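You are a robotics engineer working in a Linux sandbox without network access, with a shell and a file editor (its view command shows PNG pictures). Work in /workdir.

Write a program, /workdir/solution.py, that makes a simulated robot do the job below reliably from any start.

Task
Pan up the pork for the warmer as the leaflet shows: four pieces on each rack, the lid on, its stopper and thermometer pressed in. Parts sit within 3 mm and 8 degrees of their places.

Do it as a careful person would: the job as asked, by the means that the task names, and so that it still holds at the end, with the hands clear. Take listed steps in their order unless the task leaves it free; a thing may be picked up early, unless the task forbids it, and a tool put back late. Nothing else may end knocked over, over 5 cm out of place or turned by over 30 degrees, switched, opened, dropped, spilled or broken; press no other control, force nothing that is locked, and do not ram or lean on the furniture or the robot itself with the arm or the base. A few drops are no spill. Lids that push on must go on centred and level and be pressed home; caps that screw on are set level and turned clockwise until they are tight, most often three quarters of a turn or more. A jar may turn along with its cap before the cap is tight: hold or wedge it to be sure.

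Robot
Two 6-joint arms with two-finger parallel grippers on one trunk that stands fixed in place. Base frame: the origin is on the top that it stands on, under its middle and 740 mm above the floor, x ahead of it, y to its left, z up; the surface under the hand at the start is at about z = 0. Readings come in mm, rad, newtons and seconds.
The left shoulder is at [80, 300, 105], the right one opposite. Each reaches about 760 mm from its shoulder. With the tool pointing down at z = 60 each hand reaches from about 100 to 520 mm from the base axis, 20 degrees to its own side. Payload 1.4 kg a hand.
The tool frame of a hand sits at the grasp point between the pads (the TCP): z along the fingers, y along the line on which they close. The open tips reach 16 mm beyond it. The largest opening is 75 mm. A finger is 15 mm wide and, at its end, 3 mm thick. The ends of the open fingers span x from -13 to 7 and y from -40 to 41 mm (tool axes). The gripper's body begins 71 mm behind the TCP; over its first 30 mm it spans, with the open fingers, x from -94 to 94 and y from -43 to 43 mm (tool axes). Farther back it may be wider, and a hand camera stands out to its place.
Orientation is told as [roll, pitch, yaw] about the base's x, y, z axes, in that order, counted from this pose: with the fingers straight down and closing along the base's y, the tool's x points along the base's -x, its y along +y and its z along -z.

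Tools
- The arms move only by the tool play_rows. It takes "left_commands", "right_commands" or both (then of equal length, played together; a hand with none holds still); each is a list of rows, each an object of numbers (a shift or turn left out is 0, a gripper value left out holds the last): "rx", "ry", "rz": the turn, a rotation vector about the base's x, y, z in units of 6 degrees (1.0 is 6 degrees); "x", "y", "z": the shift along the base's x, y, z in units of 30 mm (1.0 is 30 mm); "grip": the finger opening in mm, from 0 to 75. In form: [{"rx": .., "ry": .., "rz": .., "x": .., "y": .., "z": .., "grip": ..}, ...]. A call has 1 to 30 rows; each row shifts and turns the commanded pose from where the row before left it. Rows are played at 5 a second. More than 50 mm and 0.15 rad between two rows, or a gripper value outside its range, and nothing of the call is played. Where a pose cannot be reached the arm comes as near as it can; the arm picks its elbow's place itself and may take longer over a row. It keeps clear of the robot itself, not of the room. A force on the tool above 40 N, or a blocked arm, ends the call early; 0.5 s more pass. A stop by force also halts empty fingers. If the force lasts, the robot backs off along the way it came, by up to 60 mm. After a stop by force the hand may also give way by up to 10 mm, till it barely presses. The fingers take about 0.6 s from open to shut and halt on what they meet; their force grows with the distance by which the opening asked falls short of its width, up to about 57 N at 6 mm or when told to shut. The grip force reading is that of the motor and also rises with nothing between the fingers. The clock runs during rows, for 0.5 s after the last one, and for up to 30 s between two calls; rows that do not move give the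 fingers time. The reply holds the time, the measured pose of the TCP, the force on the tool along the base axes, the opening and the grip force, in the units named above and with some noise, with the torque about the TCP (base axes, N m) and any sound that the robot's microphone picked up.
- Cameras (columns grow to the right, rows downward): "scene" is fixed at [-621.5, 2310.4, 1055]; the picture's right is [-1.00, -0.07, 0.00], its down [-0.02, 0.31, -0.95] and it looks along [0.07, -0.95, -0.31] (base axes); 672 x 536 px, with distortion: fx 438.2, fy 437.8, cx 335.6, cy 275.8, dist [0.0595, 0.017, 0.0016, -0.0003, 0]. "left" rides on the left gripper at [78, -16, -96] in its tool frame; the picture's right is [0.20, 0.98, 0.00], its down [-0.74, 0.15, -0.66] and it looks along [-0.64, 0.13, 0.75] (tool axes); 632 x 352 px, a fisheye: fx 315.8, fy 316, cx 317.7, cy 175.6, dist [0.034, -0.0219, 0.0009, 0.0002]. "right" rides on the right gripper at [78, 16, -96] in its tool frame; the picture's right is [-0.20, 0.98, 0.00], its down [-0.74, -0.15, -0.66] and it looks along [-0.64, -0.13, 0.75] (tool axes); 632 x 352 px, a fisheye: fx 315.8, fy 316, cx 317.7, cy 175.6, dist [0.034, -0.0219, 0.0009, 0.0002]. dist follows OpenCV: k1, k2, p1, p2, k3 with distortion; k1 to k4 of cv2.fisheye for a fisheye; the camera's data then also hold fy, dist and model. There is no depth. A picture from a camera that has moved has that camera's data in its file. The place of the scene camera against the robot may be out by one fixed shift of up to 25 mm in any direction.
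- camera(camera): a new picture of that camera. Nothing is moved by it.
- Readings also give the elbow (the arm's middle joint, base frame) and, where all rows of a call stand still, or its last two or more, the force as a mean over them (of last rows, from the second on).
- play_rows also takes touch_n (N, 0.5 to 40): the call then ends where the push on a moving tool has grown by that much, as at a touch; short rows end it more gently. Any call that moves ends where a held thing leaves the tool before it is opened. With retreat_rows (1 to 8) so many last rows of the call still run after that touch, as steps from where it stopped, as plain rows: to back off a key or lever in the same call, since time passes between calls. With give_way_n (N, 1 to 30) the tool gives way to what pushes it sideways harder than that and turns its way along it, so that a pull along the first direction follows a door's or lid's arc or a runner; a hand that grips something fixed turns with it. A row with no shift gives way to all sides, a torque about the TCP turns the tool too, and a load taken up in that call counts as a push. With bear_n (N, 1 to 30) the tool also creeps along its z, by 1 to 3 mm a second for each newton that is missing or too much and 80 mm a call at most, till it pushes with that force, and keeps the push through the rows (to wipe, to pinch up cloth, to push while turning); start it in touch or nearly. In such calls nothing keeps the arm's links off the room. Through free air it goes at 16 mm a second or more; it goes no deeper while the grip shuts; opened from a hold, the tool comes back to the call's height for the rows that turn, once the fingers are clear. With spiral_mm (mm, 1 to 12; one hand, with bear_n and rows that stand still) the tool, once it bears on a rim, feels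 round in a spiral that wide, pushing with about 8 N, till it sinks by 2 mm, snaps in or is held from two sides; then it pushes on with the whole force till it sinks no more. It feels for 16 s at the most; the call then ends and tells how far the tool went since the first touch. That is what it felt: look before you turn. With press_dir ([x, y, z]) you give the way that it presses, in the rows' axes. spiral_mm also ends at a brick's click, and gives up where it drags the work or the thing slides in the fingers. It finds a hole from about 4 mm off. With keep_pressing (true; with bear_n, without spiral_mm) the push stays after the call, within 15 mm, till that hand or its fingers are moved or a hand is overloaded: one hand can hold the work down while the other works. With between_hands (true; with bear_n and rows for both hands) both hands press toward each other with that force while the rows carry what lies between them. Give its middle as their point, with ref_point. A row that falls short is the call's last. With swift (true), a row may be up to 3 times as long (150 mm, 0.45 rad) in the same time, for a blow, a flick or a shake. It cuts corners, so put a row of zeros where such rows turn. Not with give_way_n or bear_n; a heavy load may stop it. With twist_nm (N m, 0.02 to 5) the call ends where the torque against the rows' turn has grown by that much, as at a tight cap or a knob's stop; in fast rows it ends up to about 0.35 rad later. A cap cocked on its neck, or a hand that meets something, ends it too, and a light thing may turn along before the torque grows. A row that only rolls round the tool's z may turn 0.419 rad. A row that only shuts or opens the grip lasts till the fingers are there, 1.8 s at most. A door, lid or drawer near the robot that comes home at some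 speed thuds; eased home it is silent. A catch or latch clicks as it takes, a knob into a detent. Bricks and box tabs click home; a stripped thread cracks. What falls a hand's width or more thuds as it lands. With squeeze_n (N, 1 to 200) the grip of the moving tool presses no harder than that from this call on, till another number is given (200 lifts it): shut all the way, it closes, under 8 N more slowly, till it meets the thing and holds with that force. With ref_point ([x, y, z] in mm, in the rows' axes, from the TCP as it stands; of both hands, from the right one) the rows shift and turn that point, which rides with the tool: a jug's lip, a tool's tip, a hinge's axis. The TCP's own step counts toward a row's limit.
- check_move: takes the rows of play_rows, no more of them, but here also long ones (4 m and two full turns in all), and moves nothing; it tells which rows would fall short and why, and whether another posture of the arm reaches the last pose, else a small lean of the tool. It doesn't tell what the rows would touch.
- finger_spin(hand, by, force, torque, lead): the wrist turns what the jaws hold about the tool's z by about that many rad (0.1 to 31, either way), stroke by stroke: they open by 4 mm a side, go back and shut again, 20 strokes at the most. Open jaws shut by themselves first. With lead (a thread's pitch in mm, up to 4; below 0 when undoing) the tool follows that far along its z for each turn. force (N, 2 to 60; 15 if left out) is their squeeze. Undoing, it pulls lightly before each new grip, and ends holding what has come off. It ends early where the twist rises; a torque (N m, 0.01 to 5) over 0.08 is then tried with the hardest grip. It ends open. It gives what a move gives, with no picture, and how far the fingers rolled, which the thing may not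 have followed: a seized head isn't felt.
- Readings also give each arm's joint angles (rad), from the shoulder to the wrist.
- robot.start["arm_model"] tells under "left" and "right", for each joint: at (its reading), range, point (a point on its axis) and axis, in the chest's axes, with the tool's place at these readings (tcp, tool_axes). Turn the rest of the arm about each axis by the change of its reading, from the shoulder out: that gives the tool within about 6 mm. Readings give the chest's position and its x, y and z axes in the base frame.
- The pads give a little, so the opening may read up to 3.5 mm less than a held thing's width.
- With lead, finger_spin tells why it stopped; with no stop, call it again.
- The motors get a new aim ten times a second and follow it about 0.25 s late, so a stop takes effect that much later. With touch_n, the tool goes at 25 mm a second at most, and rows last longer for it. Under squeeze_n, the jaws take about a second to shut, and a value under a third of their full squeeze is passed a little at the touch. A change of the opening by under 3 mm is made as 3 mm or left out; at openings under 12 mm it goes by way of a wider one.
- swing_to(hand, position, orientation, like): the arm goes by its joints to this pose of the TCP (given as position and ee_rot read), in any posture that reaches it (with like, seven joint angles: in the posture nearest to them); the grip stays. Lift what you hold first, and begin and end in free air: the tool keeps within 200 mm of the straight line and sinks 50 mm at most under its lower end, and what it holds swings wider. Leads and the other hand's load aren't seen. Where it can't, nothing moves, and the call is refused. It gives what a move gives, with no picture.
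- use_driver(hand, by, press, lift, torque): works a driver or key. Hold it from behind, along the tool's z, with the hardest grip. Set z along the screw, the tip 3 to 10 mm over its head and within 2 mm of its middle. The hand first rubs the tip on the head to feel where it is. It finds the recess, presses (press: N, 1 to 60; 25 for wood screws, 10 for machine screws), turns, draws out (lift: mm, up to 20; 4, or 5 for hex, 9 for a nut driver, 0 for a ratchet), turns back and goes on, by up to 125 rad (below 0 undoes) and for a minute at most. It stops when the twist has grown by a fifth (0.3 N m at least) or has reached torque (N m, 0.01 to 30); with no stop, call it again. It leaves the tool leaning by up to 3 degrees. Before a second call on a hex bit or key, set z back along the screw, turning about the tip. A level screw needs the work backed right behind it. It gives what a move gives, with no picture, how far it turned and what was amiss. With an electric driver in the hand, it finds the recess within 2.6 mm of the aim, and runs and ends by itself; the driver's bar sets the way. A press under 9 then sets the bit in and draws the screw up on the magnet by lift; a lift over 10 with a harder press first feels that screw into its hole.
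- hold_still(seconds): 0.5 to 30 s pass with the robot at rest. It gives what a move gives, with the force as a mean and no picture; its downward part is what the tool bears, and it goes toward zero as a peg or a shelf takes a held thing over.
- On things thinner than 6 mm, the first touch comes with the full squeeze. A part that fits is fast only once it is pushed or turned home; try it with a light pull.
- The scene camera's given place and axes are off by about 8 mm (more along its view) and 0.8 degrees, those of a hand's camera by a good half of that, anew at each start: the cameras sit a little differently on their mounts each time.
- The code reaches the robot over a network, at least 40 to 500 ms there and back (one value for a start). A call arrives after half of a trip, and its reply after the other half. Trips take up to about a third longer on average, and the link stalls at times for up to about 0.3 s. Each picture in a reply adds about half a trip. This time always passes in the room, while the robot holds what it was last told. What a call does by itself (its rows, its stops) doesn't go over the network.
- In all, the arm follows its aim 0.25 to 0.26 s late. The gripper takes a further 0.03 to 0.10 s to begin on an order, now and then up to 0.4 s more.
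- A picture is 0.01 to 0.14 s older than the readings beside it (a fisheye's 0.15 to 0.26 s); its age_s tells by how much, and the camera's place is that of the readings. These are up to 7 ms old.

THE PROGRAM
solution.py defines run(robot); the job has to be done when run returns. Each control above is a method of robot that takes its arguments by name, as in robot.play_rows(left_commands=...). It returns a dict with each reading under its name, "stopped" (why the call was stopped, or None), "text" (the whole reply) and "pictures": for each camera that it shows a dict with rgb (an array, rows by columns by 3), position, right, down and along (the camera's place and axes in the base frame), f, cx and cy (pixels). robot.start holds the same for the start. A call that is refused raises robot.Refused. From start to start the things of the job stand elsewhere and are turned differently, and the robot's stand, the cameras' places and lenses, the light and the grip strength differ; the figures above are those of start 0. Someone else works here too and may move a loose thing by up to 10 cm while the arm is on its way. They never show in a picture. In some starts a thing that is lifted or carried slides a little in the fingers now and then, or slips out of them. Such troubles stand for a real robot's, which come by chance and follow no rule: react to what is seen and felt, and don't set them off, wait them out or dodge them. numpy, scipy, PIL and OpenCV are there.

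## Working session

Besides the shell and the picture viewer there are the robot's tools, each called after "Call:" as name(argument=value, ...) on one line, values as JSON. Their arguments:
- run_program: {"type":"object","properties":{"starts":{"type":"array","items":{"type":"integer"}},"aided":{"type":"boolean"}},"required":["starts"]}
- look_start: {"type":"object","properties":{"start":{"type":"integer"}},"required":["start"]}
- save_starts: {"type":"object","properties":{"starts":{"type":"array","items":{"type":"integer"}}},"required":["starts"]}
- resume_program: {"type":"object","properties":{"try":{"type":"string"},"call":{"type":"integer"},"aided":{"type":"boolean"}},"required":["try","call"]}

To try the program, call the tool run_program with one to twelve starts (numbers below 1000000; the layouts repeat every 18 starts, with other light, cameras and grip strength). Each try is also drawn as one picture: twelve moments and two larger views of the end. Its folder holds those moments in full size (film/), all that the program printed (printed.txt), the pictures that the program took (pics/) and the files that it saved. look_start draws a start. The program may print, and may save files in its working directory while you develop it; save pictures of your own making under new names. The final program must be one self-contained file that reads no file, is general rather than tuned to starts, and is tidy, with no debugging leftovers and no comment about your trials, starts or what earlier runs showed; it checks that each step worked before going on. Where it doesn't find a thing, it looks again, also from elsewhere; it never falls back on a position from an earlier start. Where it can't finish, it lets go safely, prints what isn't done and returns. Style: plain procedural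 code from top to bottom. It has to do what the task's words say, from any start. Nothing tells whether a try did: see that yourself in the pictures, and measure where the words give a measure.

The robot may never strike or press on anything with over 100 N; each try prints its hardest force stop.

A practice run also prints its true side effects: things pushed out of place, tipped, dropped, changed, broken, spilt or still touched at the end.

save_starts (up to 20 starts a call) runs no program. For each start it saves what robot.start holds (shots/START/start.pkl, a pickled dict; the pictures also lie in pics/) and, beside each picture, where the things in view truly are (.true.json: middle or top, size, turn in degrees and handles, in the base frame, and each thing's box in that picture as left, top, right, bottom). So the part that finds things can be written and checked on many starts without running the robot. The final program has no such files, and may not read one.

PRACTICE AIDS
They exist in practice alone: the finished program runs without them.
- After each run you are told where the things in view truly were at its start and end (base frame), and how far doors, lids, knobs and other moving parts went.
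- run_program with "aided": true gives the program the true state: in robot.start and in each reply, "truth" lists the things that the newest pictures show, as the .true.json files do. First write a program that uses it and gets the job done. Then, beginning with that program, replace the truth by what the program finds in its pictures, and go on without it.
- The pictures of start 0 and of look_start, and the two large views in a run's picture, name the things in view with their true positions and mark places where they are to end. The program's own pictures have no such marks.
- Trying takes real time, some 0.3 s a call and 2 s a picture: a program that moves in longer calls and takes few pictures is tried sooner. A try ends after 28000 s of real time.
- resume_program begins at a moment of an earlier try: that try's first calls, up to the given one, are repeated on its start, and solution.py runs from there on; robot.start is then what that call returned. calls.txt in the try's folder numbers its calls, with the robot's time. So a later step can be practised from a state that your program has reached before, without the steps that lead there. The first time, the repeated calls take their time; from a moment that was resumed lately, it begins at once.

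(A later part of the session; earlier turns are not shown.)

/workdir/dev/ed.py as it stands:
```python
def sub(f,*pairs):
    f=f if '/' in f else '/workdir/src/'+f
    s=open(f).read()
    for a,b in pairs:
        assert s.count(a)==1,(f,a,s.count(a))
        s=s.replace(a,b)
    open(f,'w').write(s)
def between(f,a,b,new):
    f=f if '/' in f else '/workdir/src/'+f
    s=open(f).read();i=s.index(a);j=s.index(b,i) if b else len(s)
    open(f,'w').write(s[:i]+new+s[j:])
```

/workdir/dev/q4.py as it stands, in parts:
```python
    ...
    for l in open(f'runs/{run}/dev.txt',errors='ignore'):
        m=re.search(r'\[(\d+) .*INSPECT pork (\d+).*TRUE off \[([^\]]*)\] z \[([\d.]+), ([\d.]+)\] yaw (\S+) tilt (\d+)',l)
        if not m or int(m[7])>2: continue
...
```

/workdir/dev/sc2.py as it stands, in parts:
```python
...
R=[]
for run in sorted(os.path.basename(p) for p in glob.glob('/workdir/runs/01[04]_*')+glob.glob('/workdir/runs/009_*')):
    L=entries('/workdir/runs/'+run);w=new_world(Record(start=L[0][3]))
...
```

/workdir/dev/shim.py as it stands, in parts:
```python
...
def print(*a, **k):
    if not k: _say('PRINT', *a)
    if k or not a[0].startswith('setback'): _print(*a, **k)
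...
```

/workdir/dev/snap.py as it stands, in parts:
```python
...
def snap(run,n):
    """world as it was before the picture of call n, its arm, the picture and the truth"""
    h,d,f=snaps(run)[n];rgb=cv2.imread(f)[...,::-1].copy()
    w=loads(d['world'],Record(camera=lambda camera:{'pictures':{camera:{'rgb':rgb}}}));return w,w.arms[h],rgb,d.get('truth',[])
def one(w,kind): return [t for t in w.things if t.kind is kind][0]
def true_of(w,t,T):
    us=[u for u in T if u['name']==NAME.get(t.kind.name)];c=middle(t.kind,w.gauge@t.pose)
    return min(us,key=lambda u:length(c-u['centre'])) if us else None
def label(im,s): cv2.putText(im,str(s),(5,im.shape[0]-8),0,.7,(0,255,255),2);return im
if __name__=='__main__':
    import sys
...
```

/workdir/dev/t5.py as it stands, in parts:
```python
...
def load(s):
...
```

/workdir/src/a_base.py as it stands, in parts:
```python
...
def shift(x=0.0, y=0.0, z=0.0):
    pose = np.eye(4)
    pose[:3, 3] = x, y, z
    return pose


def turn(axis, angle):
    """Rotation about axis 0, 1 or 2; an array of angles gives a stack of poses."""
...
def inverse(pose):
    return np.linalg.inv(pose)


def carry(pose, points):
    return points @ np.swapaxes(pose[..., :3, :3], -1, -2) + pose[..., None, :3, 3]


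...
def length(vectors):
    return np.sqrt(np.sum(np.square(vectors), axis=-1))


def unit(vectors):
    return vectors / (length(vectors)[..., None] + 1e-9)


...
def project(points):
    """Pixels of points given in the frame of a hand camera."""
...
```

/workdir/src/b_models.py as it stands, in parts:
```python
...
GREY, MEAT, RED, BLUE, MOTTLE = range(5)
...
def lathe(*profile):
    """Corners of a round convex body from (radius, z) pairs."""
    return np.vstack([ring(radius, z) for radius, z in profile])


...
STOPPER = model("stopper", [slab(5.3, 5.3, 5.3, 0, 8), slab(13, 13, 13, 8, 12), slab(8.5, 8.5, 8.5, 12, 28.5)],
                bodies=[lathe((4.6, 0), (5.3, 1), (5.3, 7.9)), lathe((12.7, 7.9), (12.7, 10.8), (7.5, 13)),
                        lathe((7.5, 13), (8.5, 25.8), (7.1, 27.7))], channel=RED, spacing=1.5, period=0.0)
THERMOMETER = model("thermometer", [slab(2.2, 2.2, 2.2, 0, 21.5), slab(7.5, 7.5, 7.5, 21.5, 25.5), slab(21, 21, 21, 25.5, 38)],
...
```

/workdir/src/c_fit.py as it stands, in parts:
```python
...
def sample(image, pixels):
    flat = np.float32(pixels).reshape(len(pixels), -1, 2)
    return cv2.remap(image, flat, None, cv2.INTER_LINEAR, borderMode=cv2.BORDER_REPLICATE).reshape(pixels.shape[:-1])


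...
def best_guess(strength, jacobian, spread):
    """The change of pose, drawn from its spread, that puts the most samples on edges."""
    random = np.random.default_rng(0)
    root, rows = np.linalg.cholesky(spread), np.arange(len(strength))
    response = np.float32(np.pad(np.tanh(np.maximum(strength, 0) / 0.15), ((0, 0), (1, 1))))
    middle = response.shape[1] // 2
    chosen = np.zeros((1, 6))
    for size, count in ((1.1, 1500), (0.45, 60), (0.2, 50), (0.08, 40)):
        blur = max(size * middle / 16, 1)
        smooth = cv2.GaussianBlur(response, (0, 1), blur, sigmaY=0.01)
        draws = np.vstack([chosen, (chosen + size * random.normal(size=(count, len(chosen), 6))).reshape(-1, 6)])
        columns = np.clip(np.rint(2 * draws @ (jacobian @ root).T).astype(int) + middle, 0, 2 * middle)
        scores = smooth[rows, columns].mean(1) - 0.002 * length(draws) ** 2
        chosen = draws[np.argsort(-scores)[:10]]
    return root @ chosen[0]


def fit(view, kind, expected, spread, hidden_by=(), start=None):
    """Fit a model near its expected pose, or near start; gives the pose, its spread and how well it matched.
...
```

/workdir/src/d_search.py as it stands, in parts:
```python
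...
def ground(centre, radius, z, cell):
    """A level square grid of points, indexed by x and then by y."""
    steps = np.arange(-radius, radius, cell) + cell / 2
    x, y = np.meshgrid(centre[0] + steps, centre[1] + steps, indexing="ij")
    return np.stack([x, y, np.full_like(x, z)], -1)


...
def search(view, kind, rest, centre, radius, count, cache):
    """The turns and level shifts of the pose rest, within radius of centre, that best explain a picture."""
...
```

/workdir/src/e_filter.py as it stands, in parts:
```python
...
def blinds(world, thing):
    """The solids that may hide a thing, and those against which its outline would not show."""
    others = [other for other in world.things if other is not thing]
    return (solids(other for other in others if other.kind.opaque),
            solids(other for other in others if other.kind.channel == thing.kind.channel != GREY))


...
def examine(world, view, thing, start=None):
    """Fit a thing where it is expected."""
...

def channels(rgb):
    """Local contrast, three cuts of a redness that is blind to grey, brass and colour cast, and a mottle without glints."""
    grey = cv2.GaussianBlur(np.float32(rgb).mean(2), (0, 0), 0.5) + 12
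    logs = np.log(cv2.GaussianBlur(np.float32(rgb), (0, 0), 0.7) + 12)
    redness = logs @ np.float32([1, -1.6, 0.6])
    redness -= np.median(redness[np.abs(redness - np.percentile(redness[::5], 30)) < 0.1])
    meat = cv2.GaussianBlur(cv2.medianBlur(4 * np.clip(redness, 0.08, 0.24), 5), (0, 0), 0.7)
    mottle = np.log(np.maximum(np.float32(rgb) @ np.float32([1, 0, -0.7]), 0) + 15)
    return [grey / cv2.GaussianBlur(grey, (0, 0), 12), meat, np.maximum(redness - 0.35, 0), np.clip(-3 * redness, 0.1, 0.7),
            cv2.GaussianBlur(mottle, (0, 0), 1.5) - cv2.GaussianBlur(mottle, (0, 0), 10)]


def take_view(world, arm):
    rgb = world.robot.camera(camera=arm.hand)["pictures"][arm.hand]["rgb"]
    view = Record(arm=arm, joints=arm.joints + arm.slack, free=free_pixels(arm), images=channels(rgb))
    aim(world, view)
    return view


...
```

View /workdir/v/a.jpg

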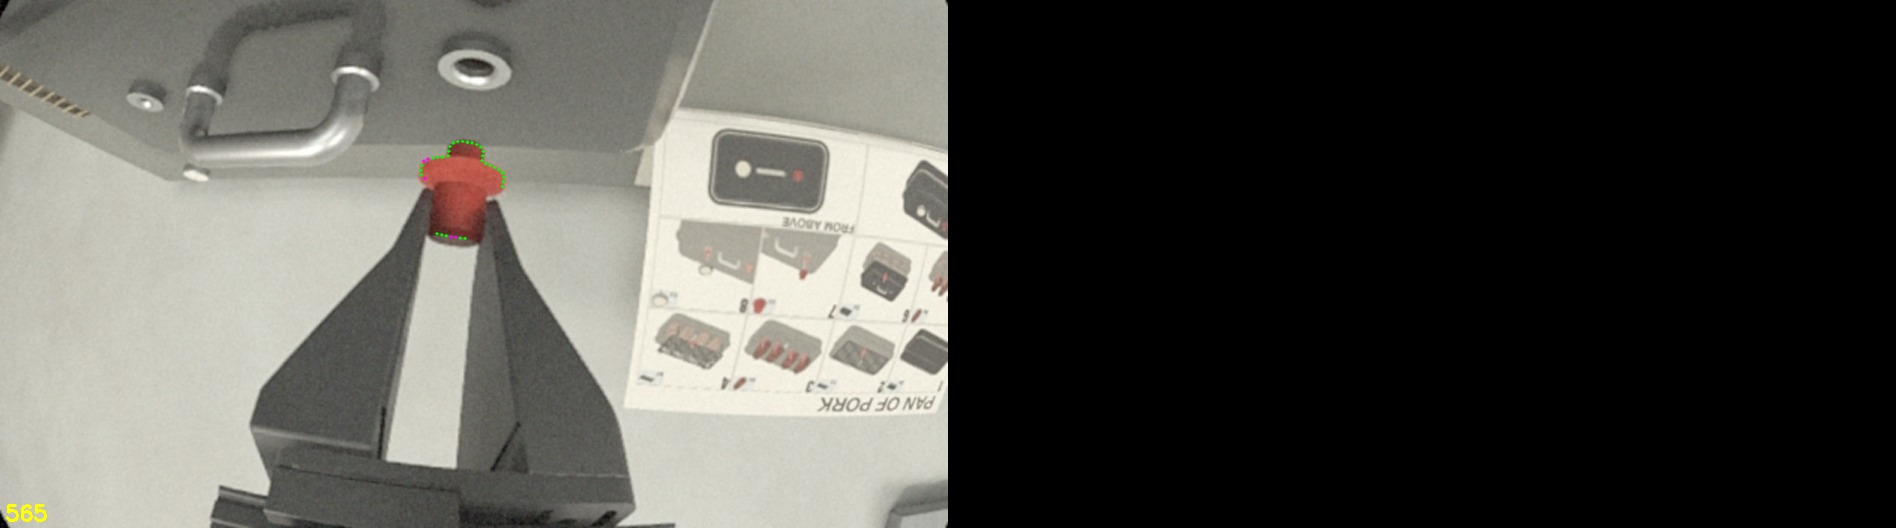

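```bash
cd /workdir; grep -h "  held" runs/01[0-4]*/dev.txt | wc -l; for f in runs/01[0-4]*/dev.txt; do awk -v f=$f '/PLAN/{k=$5} /  held/{if(k=="stopper"||k=="thermometer")print substr(f,6,12),k,$0}' $f; done | cut -c1-150 | head -90
```

```text
123
010_start0/d stopper [96 240s]   held True [0.4 0.1 0.7] [-0.   2.7  0.1] err [ 1.1 -0.1 -2.1] yaw -0.0 tilt 4/1
010_start0/d stopper [99 245s]   held True [ 1.2 -0.2 -0.6] [ 0.3  1.5 -0.6] err [ 0.5  1.1 -2.2] yaw -0.0 tilt 1/3
010_start1/d stopper [90 180s]   held True [-0.2 -0.7  0.7] [ 0.7 -0.3 -1.3] err [ 0.9 -0.2  2.6] yaw 0.0 tilt 1/2
010_start1/d stopper [94 184s]   held True [ 0.6  0.2 -0.6] [-0.1  0.7  0.2] err [-0.3 -0.5  0.6] yaw 0.0 tilt 1/1
010_start10/ stopper [159 327s]   held True [ 0.3 -0.2 -0.5] [ 0.2  3.6 -0.2] err [ 0.9  3.1 -1.5] yaw -0.0 tilt 4/2
010_start10/ stopper [162 330s]   held True [-0.4 -0.2  0.5] [ 0.1 -1.1 -0.4] err [ 1.6  1.8 -2. ] yaw -0.0 tilt 1/4
010_start13/ stopper [92 209s]   held True [-1.9 -0.1 -0.2] [ 0.1 -1.7 -0.1] err [ 0.1 -0.1  0. ] yaw -0.0 tilt 2/1
010_start13/ stopper [95 213s]   held True [-0.3  0.   0.3] [-0.1 -0.5  0.1] err [-1.2 -1.3 -1.2] yaw -0.0 tilt 1/3
010_start13/ stopper [122 263s]   held True [-0.9 -0.1  0.5] [ 0.1 -1.7 -0.1] err [ 0.9  0.9 -1.2] yaw 0.0 tilt 3/1
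010_start13/ stopper [125 266s]   held True [ 0.7  0.  -0.4] [-0.1  1.3  0.2] err [ 0.4  0.9 -0.8] yaw -0.0 tilt 2/3
010_start15/ stopper [94 180s]   held True [0.3 1.2 0.1] [-1.2  0.5  1.5] err [ 0.6 -3.5 -1.7] yaw -0.0 tilt 2/4
010_start15/ stopper [98 184s]   held True [ 0.5 -0.  -0.4] [ 0.   0.  -0.2] err [-0.4 -2.8 -1. ] yaw -0.0 tilt 1/1
010_start15/ thermometer [139 264s]   held False [0. 0. 0.] [0. 0. 0.] err [ 2.6 -1.8  1.5] yaw 0.0 tilt 1/1
010_start15/ thermometer [142 267s]   held False [0. 0. 0.] [0. 0. 0.] err [ 2.1 -1.2  1.4] yaw 0.0 tilt 0/1
010_start16/ stopper [174 285s]   held True [-1.2 -0.5  0.3] [ 0.3  1.4 -0.7] err [2.5 0.3 1.5] yaw 0.0 tilt 2/2
010_start16/ stopper [178 289s]   held True [ 0.  -0.1 -0. ] [ 0.   0.2 -0. ] err [ 0.8  0.  -1.1] yaw 0.0 tilt 0/2
010_start3/d stopper [142 244s]   held True [1.4 0.4 0.7] [-0.3  1.4  0.4] err [10.5  2.6  0.1] yaw 0.0 tilt 2/4
010_start3/d stopper [145 247s]   held True [ 1.6 -0.1 -0.8] [-0.   3.7 -0.3] err [8.2 1.2 0.1] yaw 0.0 tilt 4/3
010_start4/d stopper [131 296s]   held True [ 0.5 -0.1  1.1] [ 0.1  2.1 -0.3] err [ 3.  -0.9 -1.7] yaw -0.0 tilt 3/2
010_start4/d stopper [134 300s]   held True [-0.3  0.  -1.1] [ 0.  -2.3  0.3] err [ 1.2 -0.3 -1.1] yaw -0.0 tilt 2/1
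010_start5/d stopper [145 264s]   held True [0.4 0.4 1. ] [-0.4  2.3  0.6] err [ 0.4 -1.5 -1.5] yaw -0.0 tilt 2/2
010_start5/d stopper [148 267s]   held True [ 0.1  0.1 -1.4] [-0.1 -1.2  0.2] err [ 0.5 -1.  -0.2] yaw -0.0 tilt 1/2
014_start18/ stopper [551 944s]   held True [-0.1 -0.4  0.1] [ 0.4  0.5 -0.6] err [ 1.7 -1.1 -0.8] yaw -0.0 tilt 2/2
014_start18/ stopper [554 947s]   held True [-0.3  0.1  0.1] [-0.1 -0.2  0.2] err [ 2.4 -0.8 -1.6] yaw -0.0 tilt 0/1
014_start18/ thermometer [585 1002s]   held False [0. 0. 0.] [0. 0. 0.] err [ 0.9 -0.9 -1.5] yaw 0.0 tilt 1/0
014_start18/ thermometer [587 1004s]   held True [ 0.9  0.1 -0.4] [-0.   2.4 -0.1] err [ 2.2 -3.4  0.5] yaw 0.0 tilt 2/0
014_start18/ thermometer [597 1017s]   held True [-3.8 -0.1  3.3] [  0.  -10.1   0.1] err [ 1.6 -2.4 -0.9] yaw 0.0 tilt 1/2
014_start18/ thermometer [603 1024s]   held False [0. 0. 0.] [0. 0. 0.] err [ 2.9 -3.  -0.1] yaw 0.0 tilt 3/2
014_start18/ thermometer [609 1032s]   held True [ 2.6 -0.1 -2.2] [ 0.2  6.3 -0.5] err [ 1.9 -2.7  0.1] yaw 0.0 tilt 6/3
014_start18/ thermometer [612 1035s]   held False [0. 0. 0.] [0. 0. 0.] err [ 2.6 -2.7 -2.8] yaw 0.0 tilt 1/5
014_start18/ thermometer [619 1046s]   held True [-0.2 -0.1  0.8] [-0.  -1.8  0.2] err [ 2.5 -1.8  0.2] yaw 0.0 tilt 2/2
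014_start18/ thermometer [621 1048s]   held True [ 0.   0.1 -0. ] [-0.1  0.   0.1] err [ 2.  -0.9 -0.6] yaw 0.0 tilt 0/1
014_start18/ thermometer [644 1091s]   held True [-0.2 -0.3 -0.5] [ 0.3 -0.2 -0.3] err [-1.  -1.3  0.3] yaw 0.0 tilt 0/1
014_start18/ thermometer [647 1094s]   held True [-0.2 -0.2  0.2] [ 0.2 -0.1 -0.3] err [-1.1 -0.5 -0.4] yaw 0.0 tilt 1/1
014_start18/ thermometer [662 1113s]   held False [0. 0. 0.] [0. 0. 0.] err [-10.7  -1.   -5.8] yaw 0.0 tilt 1/42
014_start18/ thermometer [664 1114s]   held False [0. 0. 0.] [0. 0. 0.] err [-11.4  -1.1  -5.2] yaw 0.0 tilt 0/42
014_start22/ stopper [565 1147s]   held True [-2.7  0.4  9. ] [-0.3  4.7  0.5] err [ 9.4 -3.9 -3.4] yaw -0.0 tilt 5/1
014_start22/ stopper [568 1151s]   held True [0.  0.  0.1] [-0.   0.1 -0.2] err [ 9.  -3.9 -2.8] yaw -0.0 tilt 0/4
014_start22/ stopper [613 1238s]   held True [ 3.2 -0.2 -1.9] [ 0.3 27.1 -0.2] err [ 0.8  0.5 -1.7] yaw -0.0 tilt 28/25
014_start22/ stopper [616 1244s]   held True [-1.2 -0.   0.8] [ 0.  -1.4 -0.1] err [ 1.5  0.1 -0.3] yaw -0.0 tilt 1/3
014_start22/ stopper [629 1265s]   held True [-2.8  1.8  4.8] [-1.9 -8.   3.5] err [ 0.9 -2.9 -2. ] yaw 0.0 tilt 1/6
014_start22/ stopper [633 1271s]   held True [0.2 0.8 0.2] [-0.8  0.1  1. ] err [ 2.3 -1.  -0.4] yaw 0.0 tilt 4/1
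014_start22/ stopper [659 1321s]   held True [-0.3  0.   0.8] [-0.  -0.3  0.1] err [-2.3 -0.3  0.4] yaw 0.0 tilt 0/1
014_start22/ stopper [661 1324s]   held True [ 0.8  0.  -0.5] [-0.   1.6  0. ] err [-2.2 -0.4  0.5] yaw 0.0 tilt 1/1
014_start22/ stopper [669 1337s]   held True [-0.3 -0.3  0.3] [ 0.7  3.4 -0.6] err [-0.2  0.3  0.3] yaw 0.0 tilt 4/1
014_start22/ stopper [672 1342s]   held True [0.1 0.6 1.2] [-0.7 -0.7  1.2] err [-0.5  1.3 -1.3] yaw 0.0 tilt 2/4
014_start22/ stopper [681 1358s]   held True [-0.2 -0.1  0.2] [ 0.1 -0.9 -0. ] err [-0.6  0.4 -0.5] yaw 0.0 tilt 0/1
014_start22/ stopper [683 1361s]   held True [ 0.5 -0.1 -0.2] [ 0.1  0.9 -0.1] err [-0.1  0.  -1.2] yaw 0.0 tilt 1/0
014_start22/ stopper [692 1380s]   held True [ 0.2  0.4 -0.6] [-0.4 -0.7  0.5] err [0.  0.1 0.4] yaw 0.0 tilt 0/1
014_start22/ stopper [695 1385s]   held True [-0.9 -0.2  0.5] [ 0.2 -0.1 -0.3] err [ 0.5 -0.1  0.1] yaw 0.0 tilt 0/0
014_start22/ stopper [720 1442s]   held True [ 0.3  0.  -0.5] [-0.  0. -0.] err [1.4 0.3 1.4] yaw 0.0 tilt 0/1
014_start22/ stopper [723 1447s]   held True [-0.  -0.3 -0. ] [ 0.2 -0.   0.2] err [ 1.1 -0.2  1. ] yaw 0.0 tilt 0/1
014_start22/ stopper [731 1459s]   held True [-0.1  0.3  0.2] [-0.2  0.  -0.3] err [1.2 0.5 0.5] yaw 0.0 tilt 1/1
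014_start22/ stopper [733 1462s]   held True [-0.1 -0.3 -0.4] [ 0.2 -0.2  0.3] err [0.2 0.3 0.9] yaw 0.0 tilt 1/2
014_start22/ stopper [740 1472s]   held True [0.  0.2 0.4] [-0.1  0.1 -0.3] err [1.4 1.  0.9] yaw 0.0 tilt 1/0
014_start22/ stopper [743 1477s]   held True [ 0.1 -0.  -0. ] [0.  0.1 0.1] err [ 1.4 -0.1  0.4] yaw 0.0 tilt 1/1
014_start22/ stopper [753 1506s]   held True [-0.5 -0.1  0.1] [ 0.1 -0.2  0.1] err [ 1.6 -0.2  0.1] yaw 0.0 tilt 1/1
014_start22/ stopper [756 1511s]   held True [-0.1  0.  -0. ] [ 0.  -0.  -0.1] err [ 1.6  0.5 -0.1] yaw 0.0 tilt 0/0
014_start22/ stopper [778 1557s]   held True [-0.3  0.1  0.5] [ 0.  -0.1 -0.1] err [ 0.1  1.3 -1.1] yaw 0.0 tilt 0/1
014_start22/ stopper [781 1562s]   held True [ 0.3 -0.  -0.1] [-0.   0.6 -0. ] err [-0.2  1.3 -1.6] yaw 0.0 tilt 1/0
014_start22/ stopper [796 1586s]   held True [ 0.3 -0.1 -0.1] [0.  0.2 0. ] err [-0.2  0.9 -1.1] yaw 0.0 tilt 0/1
014_start22/ stopper [798 1588s]   held True [ 0.8  0.1 -0.3] [-0.1  1.3  0.1] err [-0.5  0.2 -1.2] yaw 0.0 tilt 2/1
014_start22/ stopper [857 1725s]   held True [-1.   0.  -0.1] [ 0.   0.6 -0. ] err [ 0.6  1.7 -0.3] yaw -0.0 tilt 1/3
014_start22/ stopper [859 1728s]   held True [ 0.2  0.1 -0.1] [-0.1 -0.3  0.2] err [ 0.2  1.4 -1.8] yaw -0.0 tilt 1/2
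014_start22/ stopper [888 1788s]   held True [-0.2  0.2  0.1] [-0.2  1.3  0. ] err [-0.7  0.1 -0. ] yaw -0.0 tilt 2/3
014_start22/ stopper [890 1791s]   held True [-0.  0.  0.] [-0.1 -0.4  0.3] err [-0.8  0.6  0.3] yaw -0.0 tilt 1/2
014_start29/ stopper [487 845s]   held True [-0.8  0.3  0.9] [-0.3 -0.3  0.3] err [-2.7  0.5  0.3] yaw 0.0 tilt 1/1
014_start29/ stopper [490 848s]   held True [ 1.4  0.2 -0.9] [-0.2  2.6  0.2] err [-3.1  0.8  0. ] yaw 0.0 tilt 3/1
014_start29/ thermometer [519 896s]   held False [0. 0. 0.] [0. 0. 0.] err [-1.3 -2.1  0.1] yaw -0.0 tilt 0/1
014_start29/ thermometer [522 898s]   held False [0. 0. 0.] [0. 0. 0.] err [-0.4 -1.2 -0.6] yaw -0.0 tilt 0/0
```

```bash
cd /workdir; cat > dev/d2.py <<'E'
from snap import *
import glob,re
np.set_printoptions(legacy='1.25',precision=2,suppress=True,linewidth=200)
old=channels
def lin(k,sig):
    def f(rgb):
        c=old(rgb);x=cv2.GaussianBlur(np.float32(rgb),(0,0),.7)
        logs=np.log(x+12)@np.float32([1,-1.6,.6]);cast=np.median(logs[np.abs(logs-np.percentile(logs[::5],30))<.1])
        red=x@np.float32([np.exp(-cast),-1.6,.6])
        top=cv2.GaussianBlur(cv2.dilate(red,np.ones((sig,sig))),(0,0),sig/3)
        c[RED]=np.maximum(red,0)/np.maximum(top,k)*cv2.dilate(np.clip(c[RED]*4,0,1),np.ones((9,9)))
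        return c
    return f
res={}
for p in sorted(glob.glob('/workdir/runs/01[04]_*')):
    run=os.path.basename(p);kind=None;ns=[]
    for l in open(p+'/dev.txt'):
        if 'PLAN ' in l and 'NO PLAN' not in l: kind=l.split()[4]
        if '  held' in l and kind=='stopper': ns.append(int(l[1:].split()[0]))
    for n in ns[:4]:
        row=[]
        for ch in (old,lin(15,15),lin(15,31)):
            channels=ch;w,arm,rgb,T=snap(run,n);t=arm.held;v=take_view(w,arm);tool=v.camera@inverse(arm.camera);e=tool@t.first_grip
            ray=unit(e[:3,3]-v.camera[:3,3]);S=np.diag([3,3,3,.1,.1,.1])**2.;S[:3,:3]+=np.outer(ray,ray)*100
            f=fit(v,STOPPER,e,S,blinds(w,t));row+=[f.step[:3]@ray if f.score else np.nan,f.score]
        print(run,n,np.array(row));res[run,n]=row
R=np.array([r for k,r in res.items() if k!=('014_start22',568)]);print(np.nanmean(R,0),np.nanstd(R,0))
E
OMP_NUM_THREADS=1 python3 dev/d2.py
```

```text
010_start0 96 [7.09 0.73 7.09 0.73 7.09 0.73]
010_start0 99 [8.66 0.8  8.66 0.8  8.66 0.8 ]
010_start1 90 [16.47  0.6  16.47  0.6  16.47  0.6 ]
010_start1 94 [9.41 0.47 9.41 0.47 9.41 0.47]
010_start10 159 [5.01 0.72 5.01 0.72 5.01 0.72]
010_start10 162 [8.28 0.71 8.28 0.71 8.28 0.71]
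010_start13 92 [20.06  0.62 20.06  0.62 20.06  0.62]
010_start13 95 [5.91 0.76 5.91 0.76 5.91 0.76]
010_start13 122 [2.86 0.94 2.86 0.94 2.86 0.94]
010_start13 125 [-0.04  0.63 -0.04  0.63 -0.04  0.63]
010_start15 94 [17.6  0.6 17.6  0.6 17.6  0.6]
010_start15 98 [11.36  0.52 11.36  0.52 11.36  0.52]
010_start16 174 [9.15 0.7  9.15 0.7  9.15 0.7 ]
010_start16 178 [9.48 0.7  9.48 0.7  9.48 0.7 ]
010_start3 142 [2.79 0.82 2.79 0.82 2.79 0.82]
010_start3 145 [-1.7  0.9 -1.7  0.9 -1.7  0.9]
010_start4 131 [10.    0.72 10.    0.72 10.    0.72]
010_start4 134 [11.63  0.55 11.63  0.55 11.63  0.55]
010_start5 145 [7.95 0.74 7.95 0.74 7.95 0.74]
010_start5 148 [6.55 0.6  6.55 0.6  6.55 0.6 ]
014_start18 551 [1.07 0.88 1.07 0.88 1.07 0.88]
014_start18 554 [17.01  0.68 17.01  0.68 17.01  0.68]
014_start22 565 [11.41  0.78 11.41  0.78 11.41  0.78]
014_start22 568 [0.72 0.6  0.72 0.6  0.72 0.6 ]
014_start22 613 [3.55 0.34 3.55 0.34 3.55 0.34]
014_start22 616 [5.03 0.75 5.03 0.75 5.03 0.75]
014_start29 487 [6.58 0.78 6.58 0.78 6.58 0.78]
014_start29 490 [1.73 0.64 1.73 0.64 1.73 0.64]
[7.96 0.69 7.96 0.69 7.96 0.69] [5.39 0.13 5.39 0.13 5.39 0.13]
```

```bash
cd /workdir; sed -i 's/channels=ch;/lib.channels=ch;/; s/^import glob,re/import glob,re,lib/' dev/d2.py; OMP_NUM_THREADS=1 python3 dev/d2.py
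```

```text
010_start0 96 [ 7.09  0.73 -3.46  0.91 -3.14  0.91]
010_start0 99 [ 8.66  0.8  -1.13  0.9  -0.97  0.89]
010_start1 90 [16.47  0.6   2.65  0.81  3.17  0.78]
010_start1 94 [9.41 0.47 0.35 0.7  1.04 0.68]
010_start10 159 [ 5.01  0.72 -2.67  0.87 -2.52  0.87]
010_start10 162 [ 8.28  0.71 -2.04  0.92 -1.53  0.89]
010_start13 92 [20.06  0.62 14.31  0.64 21.49  0.54]
010_start13 95 [5.91 0.76 0.77 0.84 0.44 0.79]
010_start13 122 [2.86 0.94 0.14 0.94 0.21 0.93]
010_start13 125 [-0.04  0.63 -1.93  0.96 -1.84  0.96]
010_start15 94 [17.6   0.6   2.69  0.78  3.26  0.75]
010_start15 98 [11.36  0.52 -6.2   0.69  1.27  0.49]
010_start16 174 [ 9.15  0.7  -2.47  0.85 -1.99  0.84]
010_start16 178 [ 9.48  0.7  -1.85  0.88 -1.28  0.87]
010_start3 142 [2.79 0.82 0.45 0.83 0.61 0.82]
010_start3 145 [-1.7   0.9  -2.69  0.95 -2.43  0.93]
010_start4 131 [10.    0.72 -0.59  0.86 -0.07  0.84]
010_start4 134 [11.63  0.55 -2.14  0.81 -1.58  0.77]
010_start5 145 [ 7.95  0.74 -2.43  0.75 -2.16  0.75]
010_start5 148 [ 6.55  0.6  -4.65  0.89 -4.22  0.89]
014_start18 551 [ 1.07  0.88 -2.62  0.95 -1.9   0.94]
014_start18 554 [17.01  0.68 -1.74  0.91 -0.96  0.9 ]
014_start22 565 [11.41  0.78  1.51  0.83  2.13  0.82]
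014_start22 568 [  0.72   0.6  -10.39   0.86  -9.82   0.83]
014_start22 613 [ 3.55  0.34 -0.06  0.24  0.1   0.24]
014_start22 616 [ 5.03  0.75 -0.59  0.85 -0.22  0.83]
014_start29 487 [6.58 0.78 2.2  0.77 2.89 0.75]
014_start29 490 [ 1.73  0.64 -2.72  0.76 -2.14  0.73]
[ 7.96  0.69 -0.63  0.82  0.28  0.79] [5.39 0.13 3.6  0.14 4.58 0.15]
```

```bash
cd /workdir; cat > dev/e6.py <<'E'
from ed import *
between('e_filter.py','def channels(','def take_view(','''def channels(rgb):
    """Local contrast, three cuts of a redness that is blind to grey, brass and colour cast, and a mottle without glints."""
    grey, smooth = blur(rgb.mean(2), 0.5) + 12, blur(rgb, 0.7)
    redness = np.log(smooth + 12) @ np.float32([1, -1.6, 0.6])
    cast = np.median(redness[np.abs(redness - np.percentile(redness[::5], 30)) < 0.1])
    redness -= cast
    meat = blur(cv2.medianBlur(4 * np.clip(redness, 0.08, 0.24), 5), 0.7)
    red = np.maximum(smooth @ np.float32([np.exp(-cast), -1.6, 0.6]), 0)
    red *= spread_out(np.clip(4 * redness - 1.4, 0, 1), 9) / np.maximum(blur(spread_out(red, 15), 5), 15)
    mottle = np.log(np.maximum(rgb @ np.array([1, 0, -0.7]), 0) + 15)
    return [grey / blur(grey, 12), meat, red, np.clip(-3 * redness, 0.1, 0.7), blur(mottle, 1.5) - blur(mottle, 10)]


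''')
sub('e_filter.py',('def channels(','''def blur(image, sigma):
    return cv2.GaussianBlur(np.float32(image), (0, 0), sigma)


def spread_out(image, size):
    return cv2.dilate(image, np.ones((size, size)))


def channels('''))
sub('c_fit.py',('''        blur = max(size * middle / 16, 1)
        smooth = cv2.GaussianBlur(response, (0, 1), blur, sigmaY=0.01)''','''        smooth = cv2.GaussianBlur(response, (0, 1), max(size * middle / 16, 1), sigmaY=0.01)'''))
E
cd dev; python3 e6.py; cd ..; cat > dev/d3.py <<'E'
from snap import *
import glob,re,lib
np.set_printoptions(legacy='1.25',precision=2,suppress=True,linewidth=200)
new=channels
def old(rgb):
    c=new(rgb);logs=np.log(blur(rgb,.7)+12)@np.float32([1,-1.6,.6]);logs-=np.median(logs[np.abs(logs-np.percentile(logs[::5],30))<.1]);c[RED]=np.maximum(logs-.35,0);return c
R=[]
for p in sorted(glob.glob('/workdir/runs/01[04]_*')):
    run=os.path.basename(p);ns=[int(l[1:].split()[0]) for l in open(p+'/dev.txt') if ' look ' in l and re.search('sto!?:(1.0|0.[6-9])',l)]
    for n in ns[::max(len(ns)//6,1)]:
        row=[]
        for ch in (old,new):
            lib.channels=ch;w,arm,rgb,T=snap(run,n);t=one(w,STOPPER);v=take_view(w,arm);e=t.pose
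            ray=unit(e[:3,3]-v.camera[:3,3]);D=length(e[:3,3]-v.camera[:3,3]);S=np.diag([3,3,3,.03,.03,.03])**2.;S[:3,:3]+=np.outer(ray,ray)*(D/14)**2
            f=fit(v,STOPPER,e,S,blinds(w,t));row+=[100*f.step[:3]@ray/D if f.score else np.nan,f.score]
        R.append(row+[D])
R=np.array(R)
for a,b in ((0,180),(180,260),(260,350),(350,600)):
    r=R[(R[:,4]>a)&(R[:,4]<=b)];print(a,len(r),np.nanmedian(r,0),np.nanstd(r,0),np.nanpercentile(r[:,[1,3]],10,axis=0))
E
OMP_NUM_THREADS=1 python3 dev/d3.py; cat dev/t1.py | head -30; cat dev/sv4.py
```

```text
0 11 [  1.22   0.74  -1.91   0.81 141.75] [0.94 0.09 0.7  0.12 4.47] [0.7  0.72]
180 43 [ -0.45   0.92  -2.79   0.91 211.31] [ 2.52  0.08  1.55  0.1  16.71] [0.79 0.81]
260 9 [  2.34   0.91  -1.27   0.85 302.99] [ 1.05  0.29  0.7   0.28 23.43] [0.67 0.64]
350 13 [  1.91   0.86  -1.16   0.9  412.47] [ 2.66  0.27  1.67  0.26 39.19] [0.41 0.5 ]
# offline survey test on logged runs
from lib import *
import lib,sys,time
NAME={'pan':'small roaster pan','low rack':'low pan rack','tall rack':'tall pan rack','lid':'domed pan lid','grate':'cooling grate','pork':'pork piece','stopper':'vent stopper','thermometer':'pan thermometer','leaflet':'leaflet'}
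def replay(run,upto=42):
    L=entries(run);S={v['n']:v for v in shots(run)}
    rob=Record(start=L[0][3]);w=new_world(rob);V=[]
    for n,name,a,d in L[1:]:
        if len(V)==20: break
        if 'left_position' in d: note(w,d)
        if n in S:
            rob.camera=lambda camera:{'pictures':{camera:{'rgb':S[n]['rgb']}}};arm=w.arms[S[n]['hand']];v=take_view(w,arm);v.n=n;v.rgb=S[n]['rgb'];V.append(v)
            if arm.opening>70: f=find_camera_mount(arm,v);v.mount=(round(f.score,2),round(f.surprise))
    return w,V
def gauge(w,T):
    A=[];B=[]
    for t in w.things:
        if t.pose is not None and t.kind in(PAN,GRATE,LOW_RACK,TALL_RACK,LID): A.append(t.pose[:2,3]);B.append([u for u in T if u['name']==NAME[t.kind.name]][0]['centre'][:2])
    A=np.array(A);B=np.array(B);a=A-A.mean(0);b=B-B.mean(0);th=np.arctan2((a[:,0]*b[:,1]-a[:,1]*b[:,0]).sum(),(a*b).sum());return shift(*B.mean(0))@turn(2,th)@shift(*-A.mean(0))
ERR=[]
def compare(w,T,verbose=True):
    G=gauge(w,T);out=''
    for t in w.things:
        if t.pose is None: out+=f' MISSING {t.kind.name} |';continue
        if t.kind is HOLDER: continue
        p=G@t.pose;c=middle(t.kind,p);us=[u for u in T if u['name']==NAME[t.kind.name]]
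        if not us: out+=f' notruth {t.kind.name} {c} |';continue
        u=min(us,key=lambda u:length(c-u['centre']));e=turn(2,-heading(p))[:3,:3]@(c-u['centre']);dy=((heading(p)/DEG-u['yaw']+90)%180-90)*(t.kind.period>0)
        dt=np.arccos(min(p[2,2],1))/DEG-u['tilt']
        if t.kind is PORK and u['tilt']<3: ERR.append([*e,dy,dt])
from t1 import *
import glob
np.set_printoptions(legacy='1.25',precision=1,suppress=True,linewidth=200)
def err(w,T):
    G=gauge(w,T);return max(length((G@t.pose)[:2,3]-[u for u in T if u['name']==NAME[t.kind.name]][0]['centre'][:2]) if t.pose is not None else 99 for t in w.things)
def support(w,V,L):
    tot=0
    for t in L:
        if t.pose is not None:
            for v in V:
                if length(v.camera[:3,3]-t.pose[:3,3])<680:
                    f=examine(w,v,t);tot+=f.good*f.share*f.score
    return tot
for run in sys.argv[1:]:
    w,V=replay(run);T=truth(run)
    L=[add_thing(w,k) for k in(PAN,GRATE,LOW_RACK,TALL_RACK)];C=sight_table(w,V,L);m=remember(w);out=[];t0=time.process_time()
    for k in range(5):
        recall(w,m)
        if k==0: order=list(C)
        elif k==1: order=sorted(C,key=lambda s:s.kind is not PAN)
        elif k==2: order=[s for s in C if s.kind is PAN]
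        else: order=sorted(C,key=lambda s:-s.quality*w.random.uniform(.6,1))
        calibrate(w,L,order);identify(w,V,L,list(C));out.append(f'{support(w,V,L):5.1f}/{err(w,T):4.1f}')
    print(run[5:],*out,round(time.process_time()-t0),flush=True)
```

```bash
cd /workdir; python3 - <<'E'
import sys;sys.path.insert(0,'dev')
from ed import *
sub('b_models.py',('''bodies=[lathe((4.6, 0), (5.3, 1), (5.3, 7.9)), lathe((12.7, 7.9), (12.7, 10.8), (7.5, 13)),
                        lathe((7.5, 13), (8.5, 25.8), (7.1, 27.7))]''','''bodies=[lathe((4.7, 0), (5.4, 1), (5.4, 7.9)), lathe((13, 7.9), (13, 10.9), (7.7, 13)),
                        lathe((7.7, 13), (8.7, 25.9), (7.3, 27.9))]'''))
E
OMP_NUM_THREADS=1 python3 dev/d3.py; OMP_NUM_THREADS=1 python3 dev/d2.py | tail -1; cat dev/w8.py; cat dev/layouts.py | head -30; ls shots
```

```text
0 11 [  3.13   0.77  -0.54   0.83 141.75] [0.93 0.08 0.78 0.12 4.47] [0.72 0.7 ]
180 43 [  1.56   0.9   -0.85   0.93 211.31] [ 2.45  0.08  1.46  0.1  16.71] [0.79 0.82]
260 9 [  4.01   0.9    0.38   0.87 302.99] [ 1.14  0.29  0.76  0.28 23.43] [0.66 0.63]
350 13 [  3.65   0.86   0.73   0.9  412.47] [ 2.59  0.27  1.68  0.27 39.19] [0.43 0.45]
[ 1.84  0.8  -0.87  0.8   0.35  0.8 ] [4.42 0.11 2.15 0.14 2.94 0.12]
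# crops of rolled pieces in survey pictures
from lib import *
import sys
ims=[]
for run in ('006_start1','006_start6','006_start9','006_start12','006_start7','006_start16'):
    S=shots('runs/'+run);T=truth('runs/'+run)
    for t in [t for t in T if t['name']=='pork piece' and t['tilt']>40]:
        c=[]
        for s in S:
            arm=Record(hand=s['hand'],errors=USUAL_ERRORS.copy(),held=None);cam=true_links(arm,s['joints'])[6]@camera_mount(s['hand'])
            P=carry(inverse(cam),np.array([t['centre']]));u=project(P)[0]
            if P[0,2]>0 and 40<u[0]<590 and 30<u[1]<320: c.append((length(P[0]),u,s,cam))
        row=[]
        for d,u,s,cam in sorted(c,key=lambda x:x[0])[:6]:
            n=int(190*316/d);im=cv2.resize(cv2.getRectSubPix(s['rgb'][...,::-1].copy(),(n,n),tuple(map(float,u))),(300,300),interpolation=cv2.INTER_CUBIC)
            e=turn(2,-t['yaw']*DEG)[:3,:3]@unit(cam[:3,3]-t['centre']);im=(255*(im/255)**.7).astype(np.uint8)
            cv2.putText(im,f"{run[9:]} {t['tilt']} {e.round(1)}",(3,292),0,.55,(0,255,255),1);row.append(im)
        ims+=row+[np.zeros((300,300,3),np.uint8)]*(6-len(row))
grid(ims,6)
import json,glob,numpy as np,cv2,pickle
ims=[]
for s in range(18):
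    T={}
    th=json.load(open(f'shots/{s}/pics/000_scene.true.json'))['things']
    d=pickle.load(open(f'shots/{s}/start.pkl','rb'))
    im=np.full((420,700,3),255,np.uint8)
    def P(x,y): return (int(350-y*0.4),int(350-x*0.4))
    for t in th:
        c=t['centre'];a=np.radians(t['yaw']);u=np.array([np.cos(a),np.sin(a)]);v=np.array([-u[1],u[0]])
        pts=[np.array(c[:2])+i*u*t['size'][0]/2+j*v*t['size'][1]/2 for i,j in[(1,1),(1,-1),(-1,-1),(-1,1)]]
        col={'pork piece':(0,0,200),'small roaster pan':(0,0,0),'low pan rack':(0,160,0),'tall pan rack':(200,160,0),'domed pan lid':(200,0,200),'vent stopper':(0,0,255),'pan thermometer':(255,0,0),'cooling grate':(0,160,200),'leaflet':(128,128,128)}.get(t['name'],(0,255,255))
        cv2.polylines(im,[np.array([P(*p) for p in pts])],True,col,2)
        cv2.line(im,P(*c[:2]),P(*(np.array(c[:2])+u*t['size'][0]/2)),col,1)
        if t['name']!='pork piece' or t['tilt']: print(s,t['name'],t['centre'],t['size'],t['yaw'],t['tilt'],t['foot_top_z'])
    for y in(300,-300): cv2.circle(im,P(60,y),20,(0,0,0),-1); cv2.circle(im,P(60,y),int(500*.4),(200,200,200),1)
    cv2.putText(im,str(s),(10,30),0,1,(0,0,0),2)
    print(s,d['left_position'],d['right_position'],d['pictures']['scene']['position'],d['pictures']['scene']['along'],d['chest position'])
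    cv2.rectangle(im,(0,0),(699,419),(0,0,0),1)
    ims.append(im)
for k in range(2):
    cv2.imwrite(f'v/lay{k}.png',np.vstack([np.hstack(ims[9*k+3*r:9*k+3*r+3]) for r in range(3)]))
0
1
10
11
12
13
14
15
16
17
2
3
4
5
6
7
8
9
```

```bash
cd /workdir; OMP_NUM_THREADS=1 python3 dev/w8.py; python3 - <<'E'
import json
for s in range(18):
    th=json.load(open(f'/workdir/shots/{s}/pics/000_scene.true.json'))['things']
    for t in th:
        if t['name']=='pork piece' and t['tilt']>8: print(s,t)
E
```

```text
0 {'name': 'pork piece', 'centre': [469.0, -287.0, 29.0], 'size': [101.0, 44.0, 40.0], 'yaw': -88.0, 'tilt': 14, 'foot_top_z': [-2.0, 61.0], 'box': [197, 295, 206, 302]}
1 {'name': 'pork piece', 'centre': [231.0, -313.0, 22.0], 'size': [101.0, 44.0, 40.0], 'yaw': -23.0, 'tilt': 124, 'foot_top_z': [-8.0, 51.0], 'box': [215, 283, 225, 290]}
5 {'name': 'pork piece', 'centre': [179.0, -59.0, 30.0], 'size': [101.0, 44.0, 40.0], 'yaw': 9.0, 'tilt': 14, 'foot_top_z': [-3.0, 62.0], 'box': [240, 273, 254, 279]}
5 {'name': 'pork piece', 'centre': [185.0, -155.0, 29.0], 'size': [101.0, 44.0, 40.0], 'yaw': -132.0, 'tilt': 18, 'foot_top_z': [-6.0, 64.0], 'box': [242, 264, 254, 272]}
6 {'name': 'pork piece', 'centre': [219.0, -304.0, 22.0], 'size': [101.0, 44.0, 40.0], 'yaw': -19.0, 'tilt': 124, 'foot_top_z': [-8.0, 51.0], 'box': [210, 279, 223, 286]}
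7 {'name': 'pork piece', 'centre': [525.0, 64.0, 22.0], 'size': [101.0, 44.0, 40.0], 'yaw': 1.0, 'tilt': 88, 'foot_top_z': [-1.0, 45.0], 'box': [208, 297, 214, 303]}
9 {'name': 'pork piece', 'centre': [191.0, -505.0, 22.0], 'size': [101.0, 44.0, 40.0], 'yaw': 171.0, 'tilt': 124, 'foot_top_z': [-8.0, 51.0]}
10 {'name': 'pork piece', 'centre': [164.0, -228.0, 24.0], 'size': [101.0, 44.0, 40.0], 'yaw': 56.0, 'tilt': 24, 'foot_top_z': [-4.0, 51.0], 'box': [217, 313, 233, 324]}
11 {'name': 'pork piece', 'centre': [194.0, -258.0, 32.0], 'size': [101.0, 44.0, 40.0], 'yaw': 10.0, 'tilt': 19, 'foot_top_z': [-4.0, 69.0], 'box': [228, 314, 247, 325]}
11 {'name': 'pork piece', 'centre': [456.0, -587.0, 29.0], 'size': [101.0, 44.0, 40.0], 'yaw': -89.0, 'tilt': 14, 'foot_top_z': [-2.0, 61.0], 'box': [214, 290, 225, 299]}
12 {'name': 'pork piece', 'centre': [196.0, 32.0, 33.0], 'size': [101.0, 44.0, 40.0], 'yaw': 2.0, 'tilt': 20, 'foot_top_z': [-3.0, 70.0], 'box': [189, 303, 202, 312]}
12 {'name': 'pork piece', 'centre': [176.0, -62.0, 27.0], 'size': [101.0, 44.0, 40.0], 'yaw': -56.0, 'tilt': 16, 'foot_top_z': [-5.0, 60.0], 'box': [202, 298, 208, 308]}
12 {'name': 'pork piece', 'centre': [154.0, -178.0, 22.0], 'size': [101.0, 44.0, 40.0], 'yaw': -103.0, 'tilt': 124, 'foot_top_z': [-8.0, 51.0], 'box': [209, 293, 220, 301]}
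12 {'name': 'pork piece', 'centre': [521.0, -269.0, 22.0], 'size': [101.0, 44.0, 40.0], 'yaw': 66.0, 'tilt': 124, 'foot_top_z': [-8.0, 51.0], 'box': [176, 283, 187, 290]}
14 {'name': 'pork piece', 'centre': [117.0, -33.0, 31.0], 'size': [101.0, 44.0, 40.0], 'yaw': 145.0, 'tilt': 19, 'foot_top_z': [-5.0, 67.0], 'box': [190, 303, 199, 314]}
14 {'name': 'pork piece', 'centre': [383.0, -303.0, 35.0], 'size': [101.0, 44.0, 40.0], 'yaw': -109.0, 'tilt': 24, 'foot_top_z': [-6.0, 76.0], 'box': [175, 286, 187, 291]}
15 {'name': 'pork piece', 'centre': [229.0, -262.0, 32.0], 'size': [101.0, 44.0, 40.0], 'yaw': 76.0, 'tilt': 19, 'foot_top_z': [-4.0, 68.0], 'box': [216, 285, 226, 291]}
15 {'name': 'pork piece', 'centre': [138.0, 39.0, 31.0], 'size': [101.0, 44.0, 40.0], 'yaw': -9.0, 'tilt': 17, 'foot_top_z': [-3.0, 65.0], 'box': [209, 302, 223, 312]}
16 {'name': 'pork piece', 'centre': [260.0, -304.0, 22.0], 'size': [101.0, 44.0, 40.0], 'yaw': 14.0, 'tilt': 88, 'foot_top_z': [-1.0, 44.0], 'box': [206, 283, 219, 288]}
17 {'name': 'pork piece', 'centre': [243.0, -475.0, 31.0], 'size': [101.0, 44.0, 40.0], 'yaw': 112.0, 'tilt': 17, 'foot_top_z': [-5.0, 67.0], 'box': [269, 297, 274, 303]}
```

View /workdir/v/a.jpg

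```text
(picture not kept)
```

```bash
cd /workdir; cat > dev/d4.py <<'E'
from snap import *
import glob,re,lib
np.set_printoptions(legacy='1.25',precision=2,suppress=True,linewidth=200)
def sil(v,pose):
    c=pose@shift(z=20);e=(inverse(c)@v.camera)[:3,3];phi=np.arctan2(-e[1],e[2]);P=c@turn(0,phi)
    grid=ground((0,0),64,0,.5)[:,58:-58];px=project(carry(inverse(v.camera)@P,grid))
    meat=sample(v.images[MEAT],px)>.5
    lab=cv2.connectedComponents(cv2.morphologyEx(np.uint8(meat),cv2.MORPH_OPEN,np.ones((5,5))))[1]
    m=lab==np.bincount(lab[lab>0],minlength=2).argmax();return phi,grid[m][:,:2],m,px
def skew(s):
    s=s-s.mean(0);x,y=s.T;y=y-x*(x@y)/(x@x);return np.mean(y*x*x)/np.mean(x*x)
if __name__=='__main__':
  ims=[];R=[]
  for p in sorted(glob.glob('/workdir/runs/014_*')+glob.glob('/workdir/runs/009_*')):
    run=os.path.basename(p);L=open(p+'/dev.txt').read().split('\n')
    for l,m in zip(L,L[1:]):
        if 'MEASURE' in l and 'INSPECT pork' in m and 'TRUE' not in m:
            n=int(l[1:].split()[0]);i=int(m.split()[4])
            try: w,arm,rgb,T=snap(run,n)
            except Exception as e: continue
            t=w.things[i];v=take_view(w,arm);f=examine(w,v,t);u=true_of(w,t,T)
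            if not f.good or u is None: continue
            phi,s,mk,px=sil(v,f.pose);k=skew(s);R.append((k,u['tilt'],u['centre'][2]))
            im=cv2.remap(rgb[...,::-1].copy(),np.float32(px),None,1);im=(255*(im/255)**.7).astype(np.uint8);cv2.drawContours(im,cv2.findContours(np.uint8(mk),0,1)[0],-1,(0,255,0),1)
            cv2.putText(im,f"{k:.2f} {u['tilt']}",(3,250),0,.55,(0,255,255),2);cv2.putText(im,f"{run[9:]}:{i}",(3,15),0,.55,(0,255,255),2);ims.append(im)
  R=np.array(R);print(len(R),R[R[:,1]<30,0].std(),np.sort(np.abs(R[R[:,1]<30,0]))[-8:],R[R[:,1]>30]);grid(ims[:52]+[im for im,r in zip(ims,R) if r[1]>30][:13],13)
E
OMP_NUM_THREADS=1 python3 dev/d4.py
```

```text
182 0.3370503643305696 [0.67 0.68 0.69 0.7  0.73 0.77 1.03 1.69] [[ -0.46 124.    22.  ]
 [ -0.49 124.    40.  ]]
```

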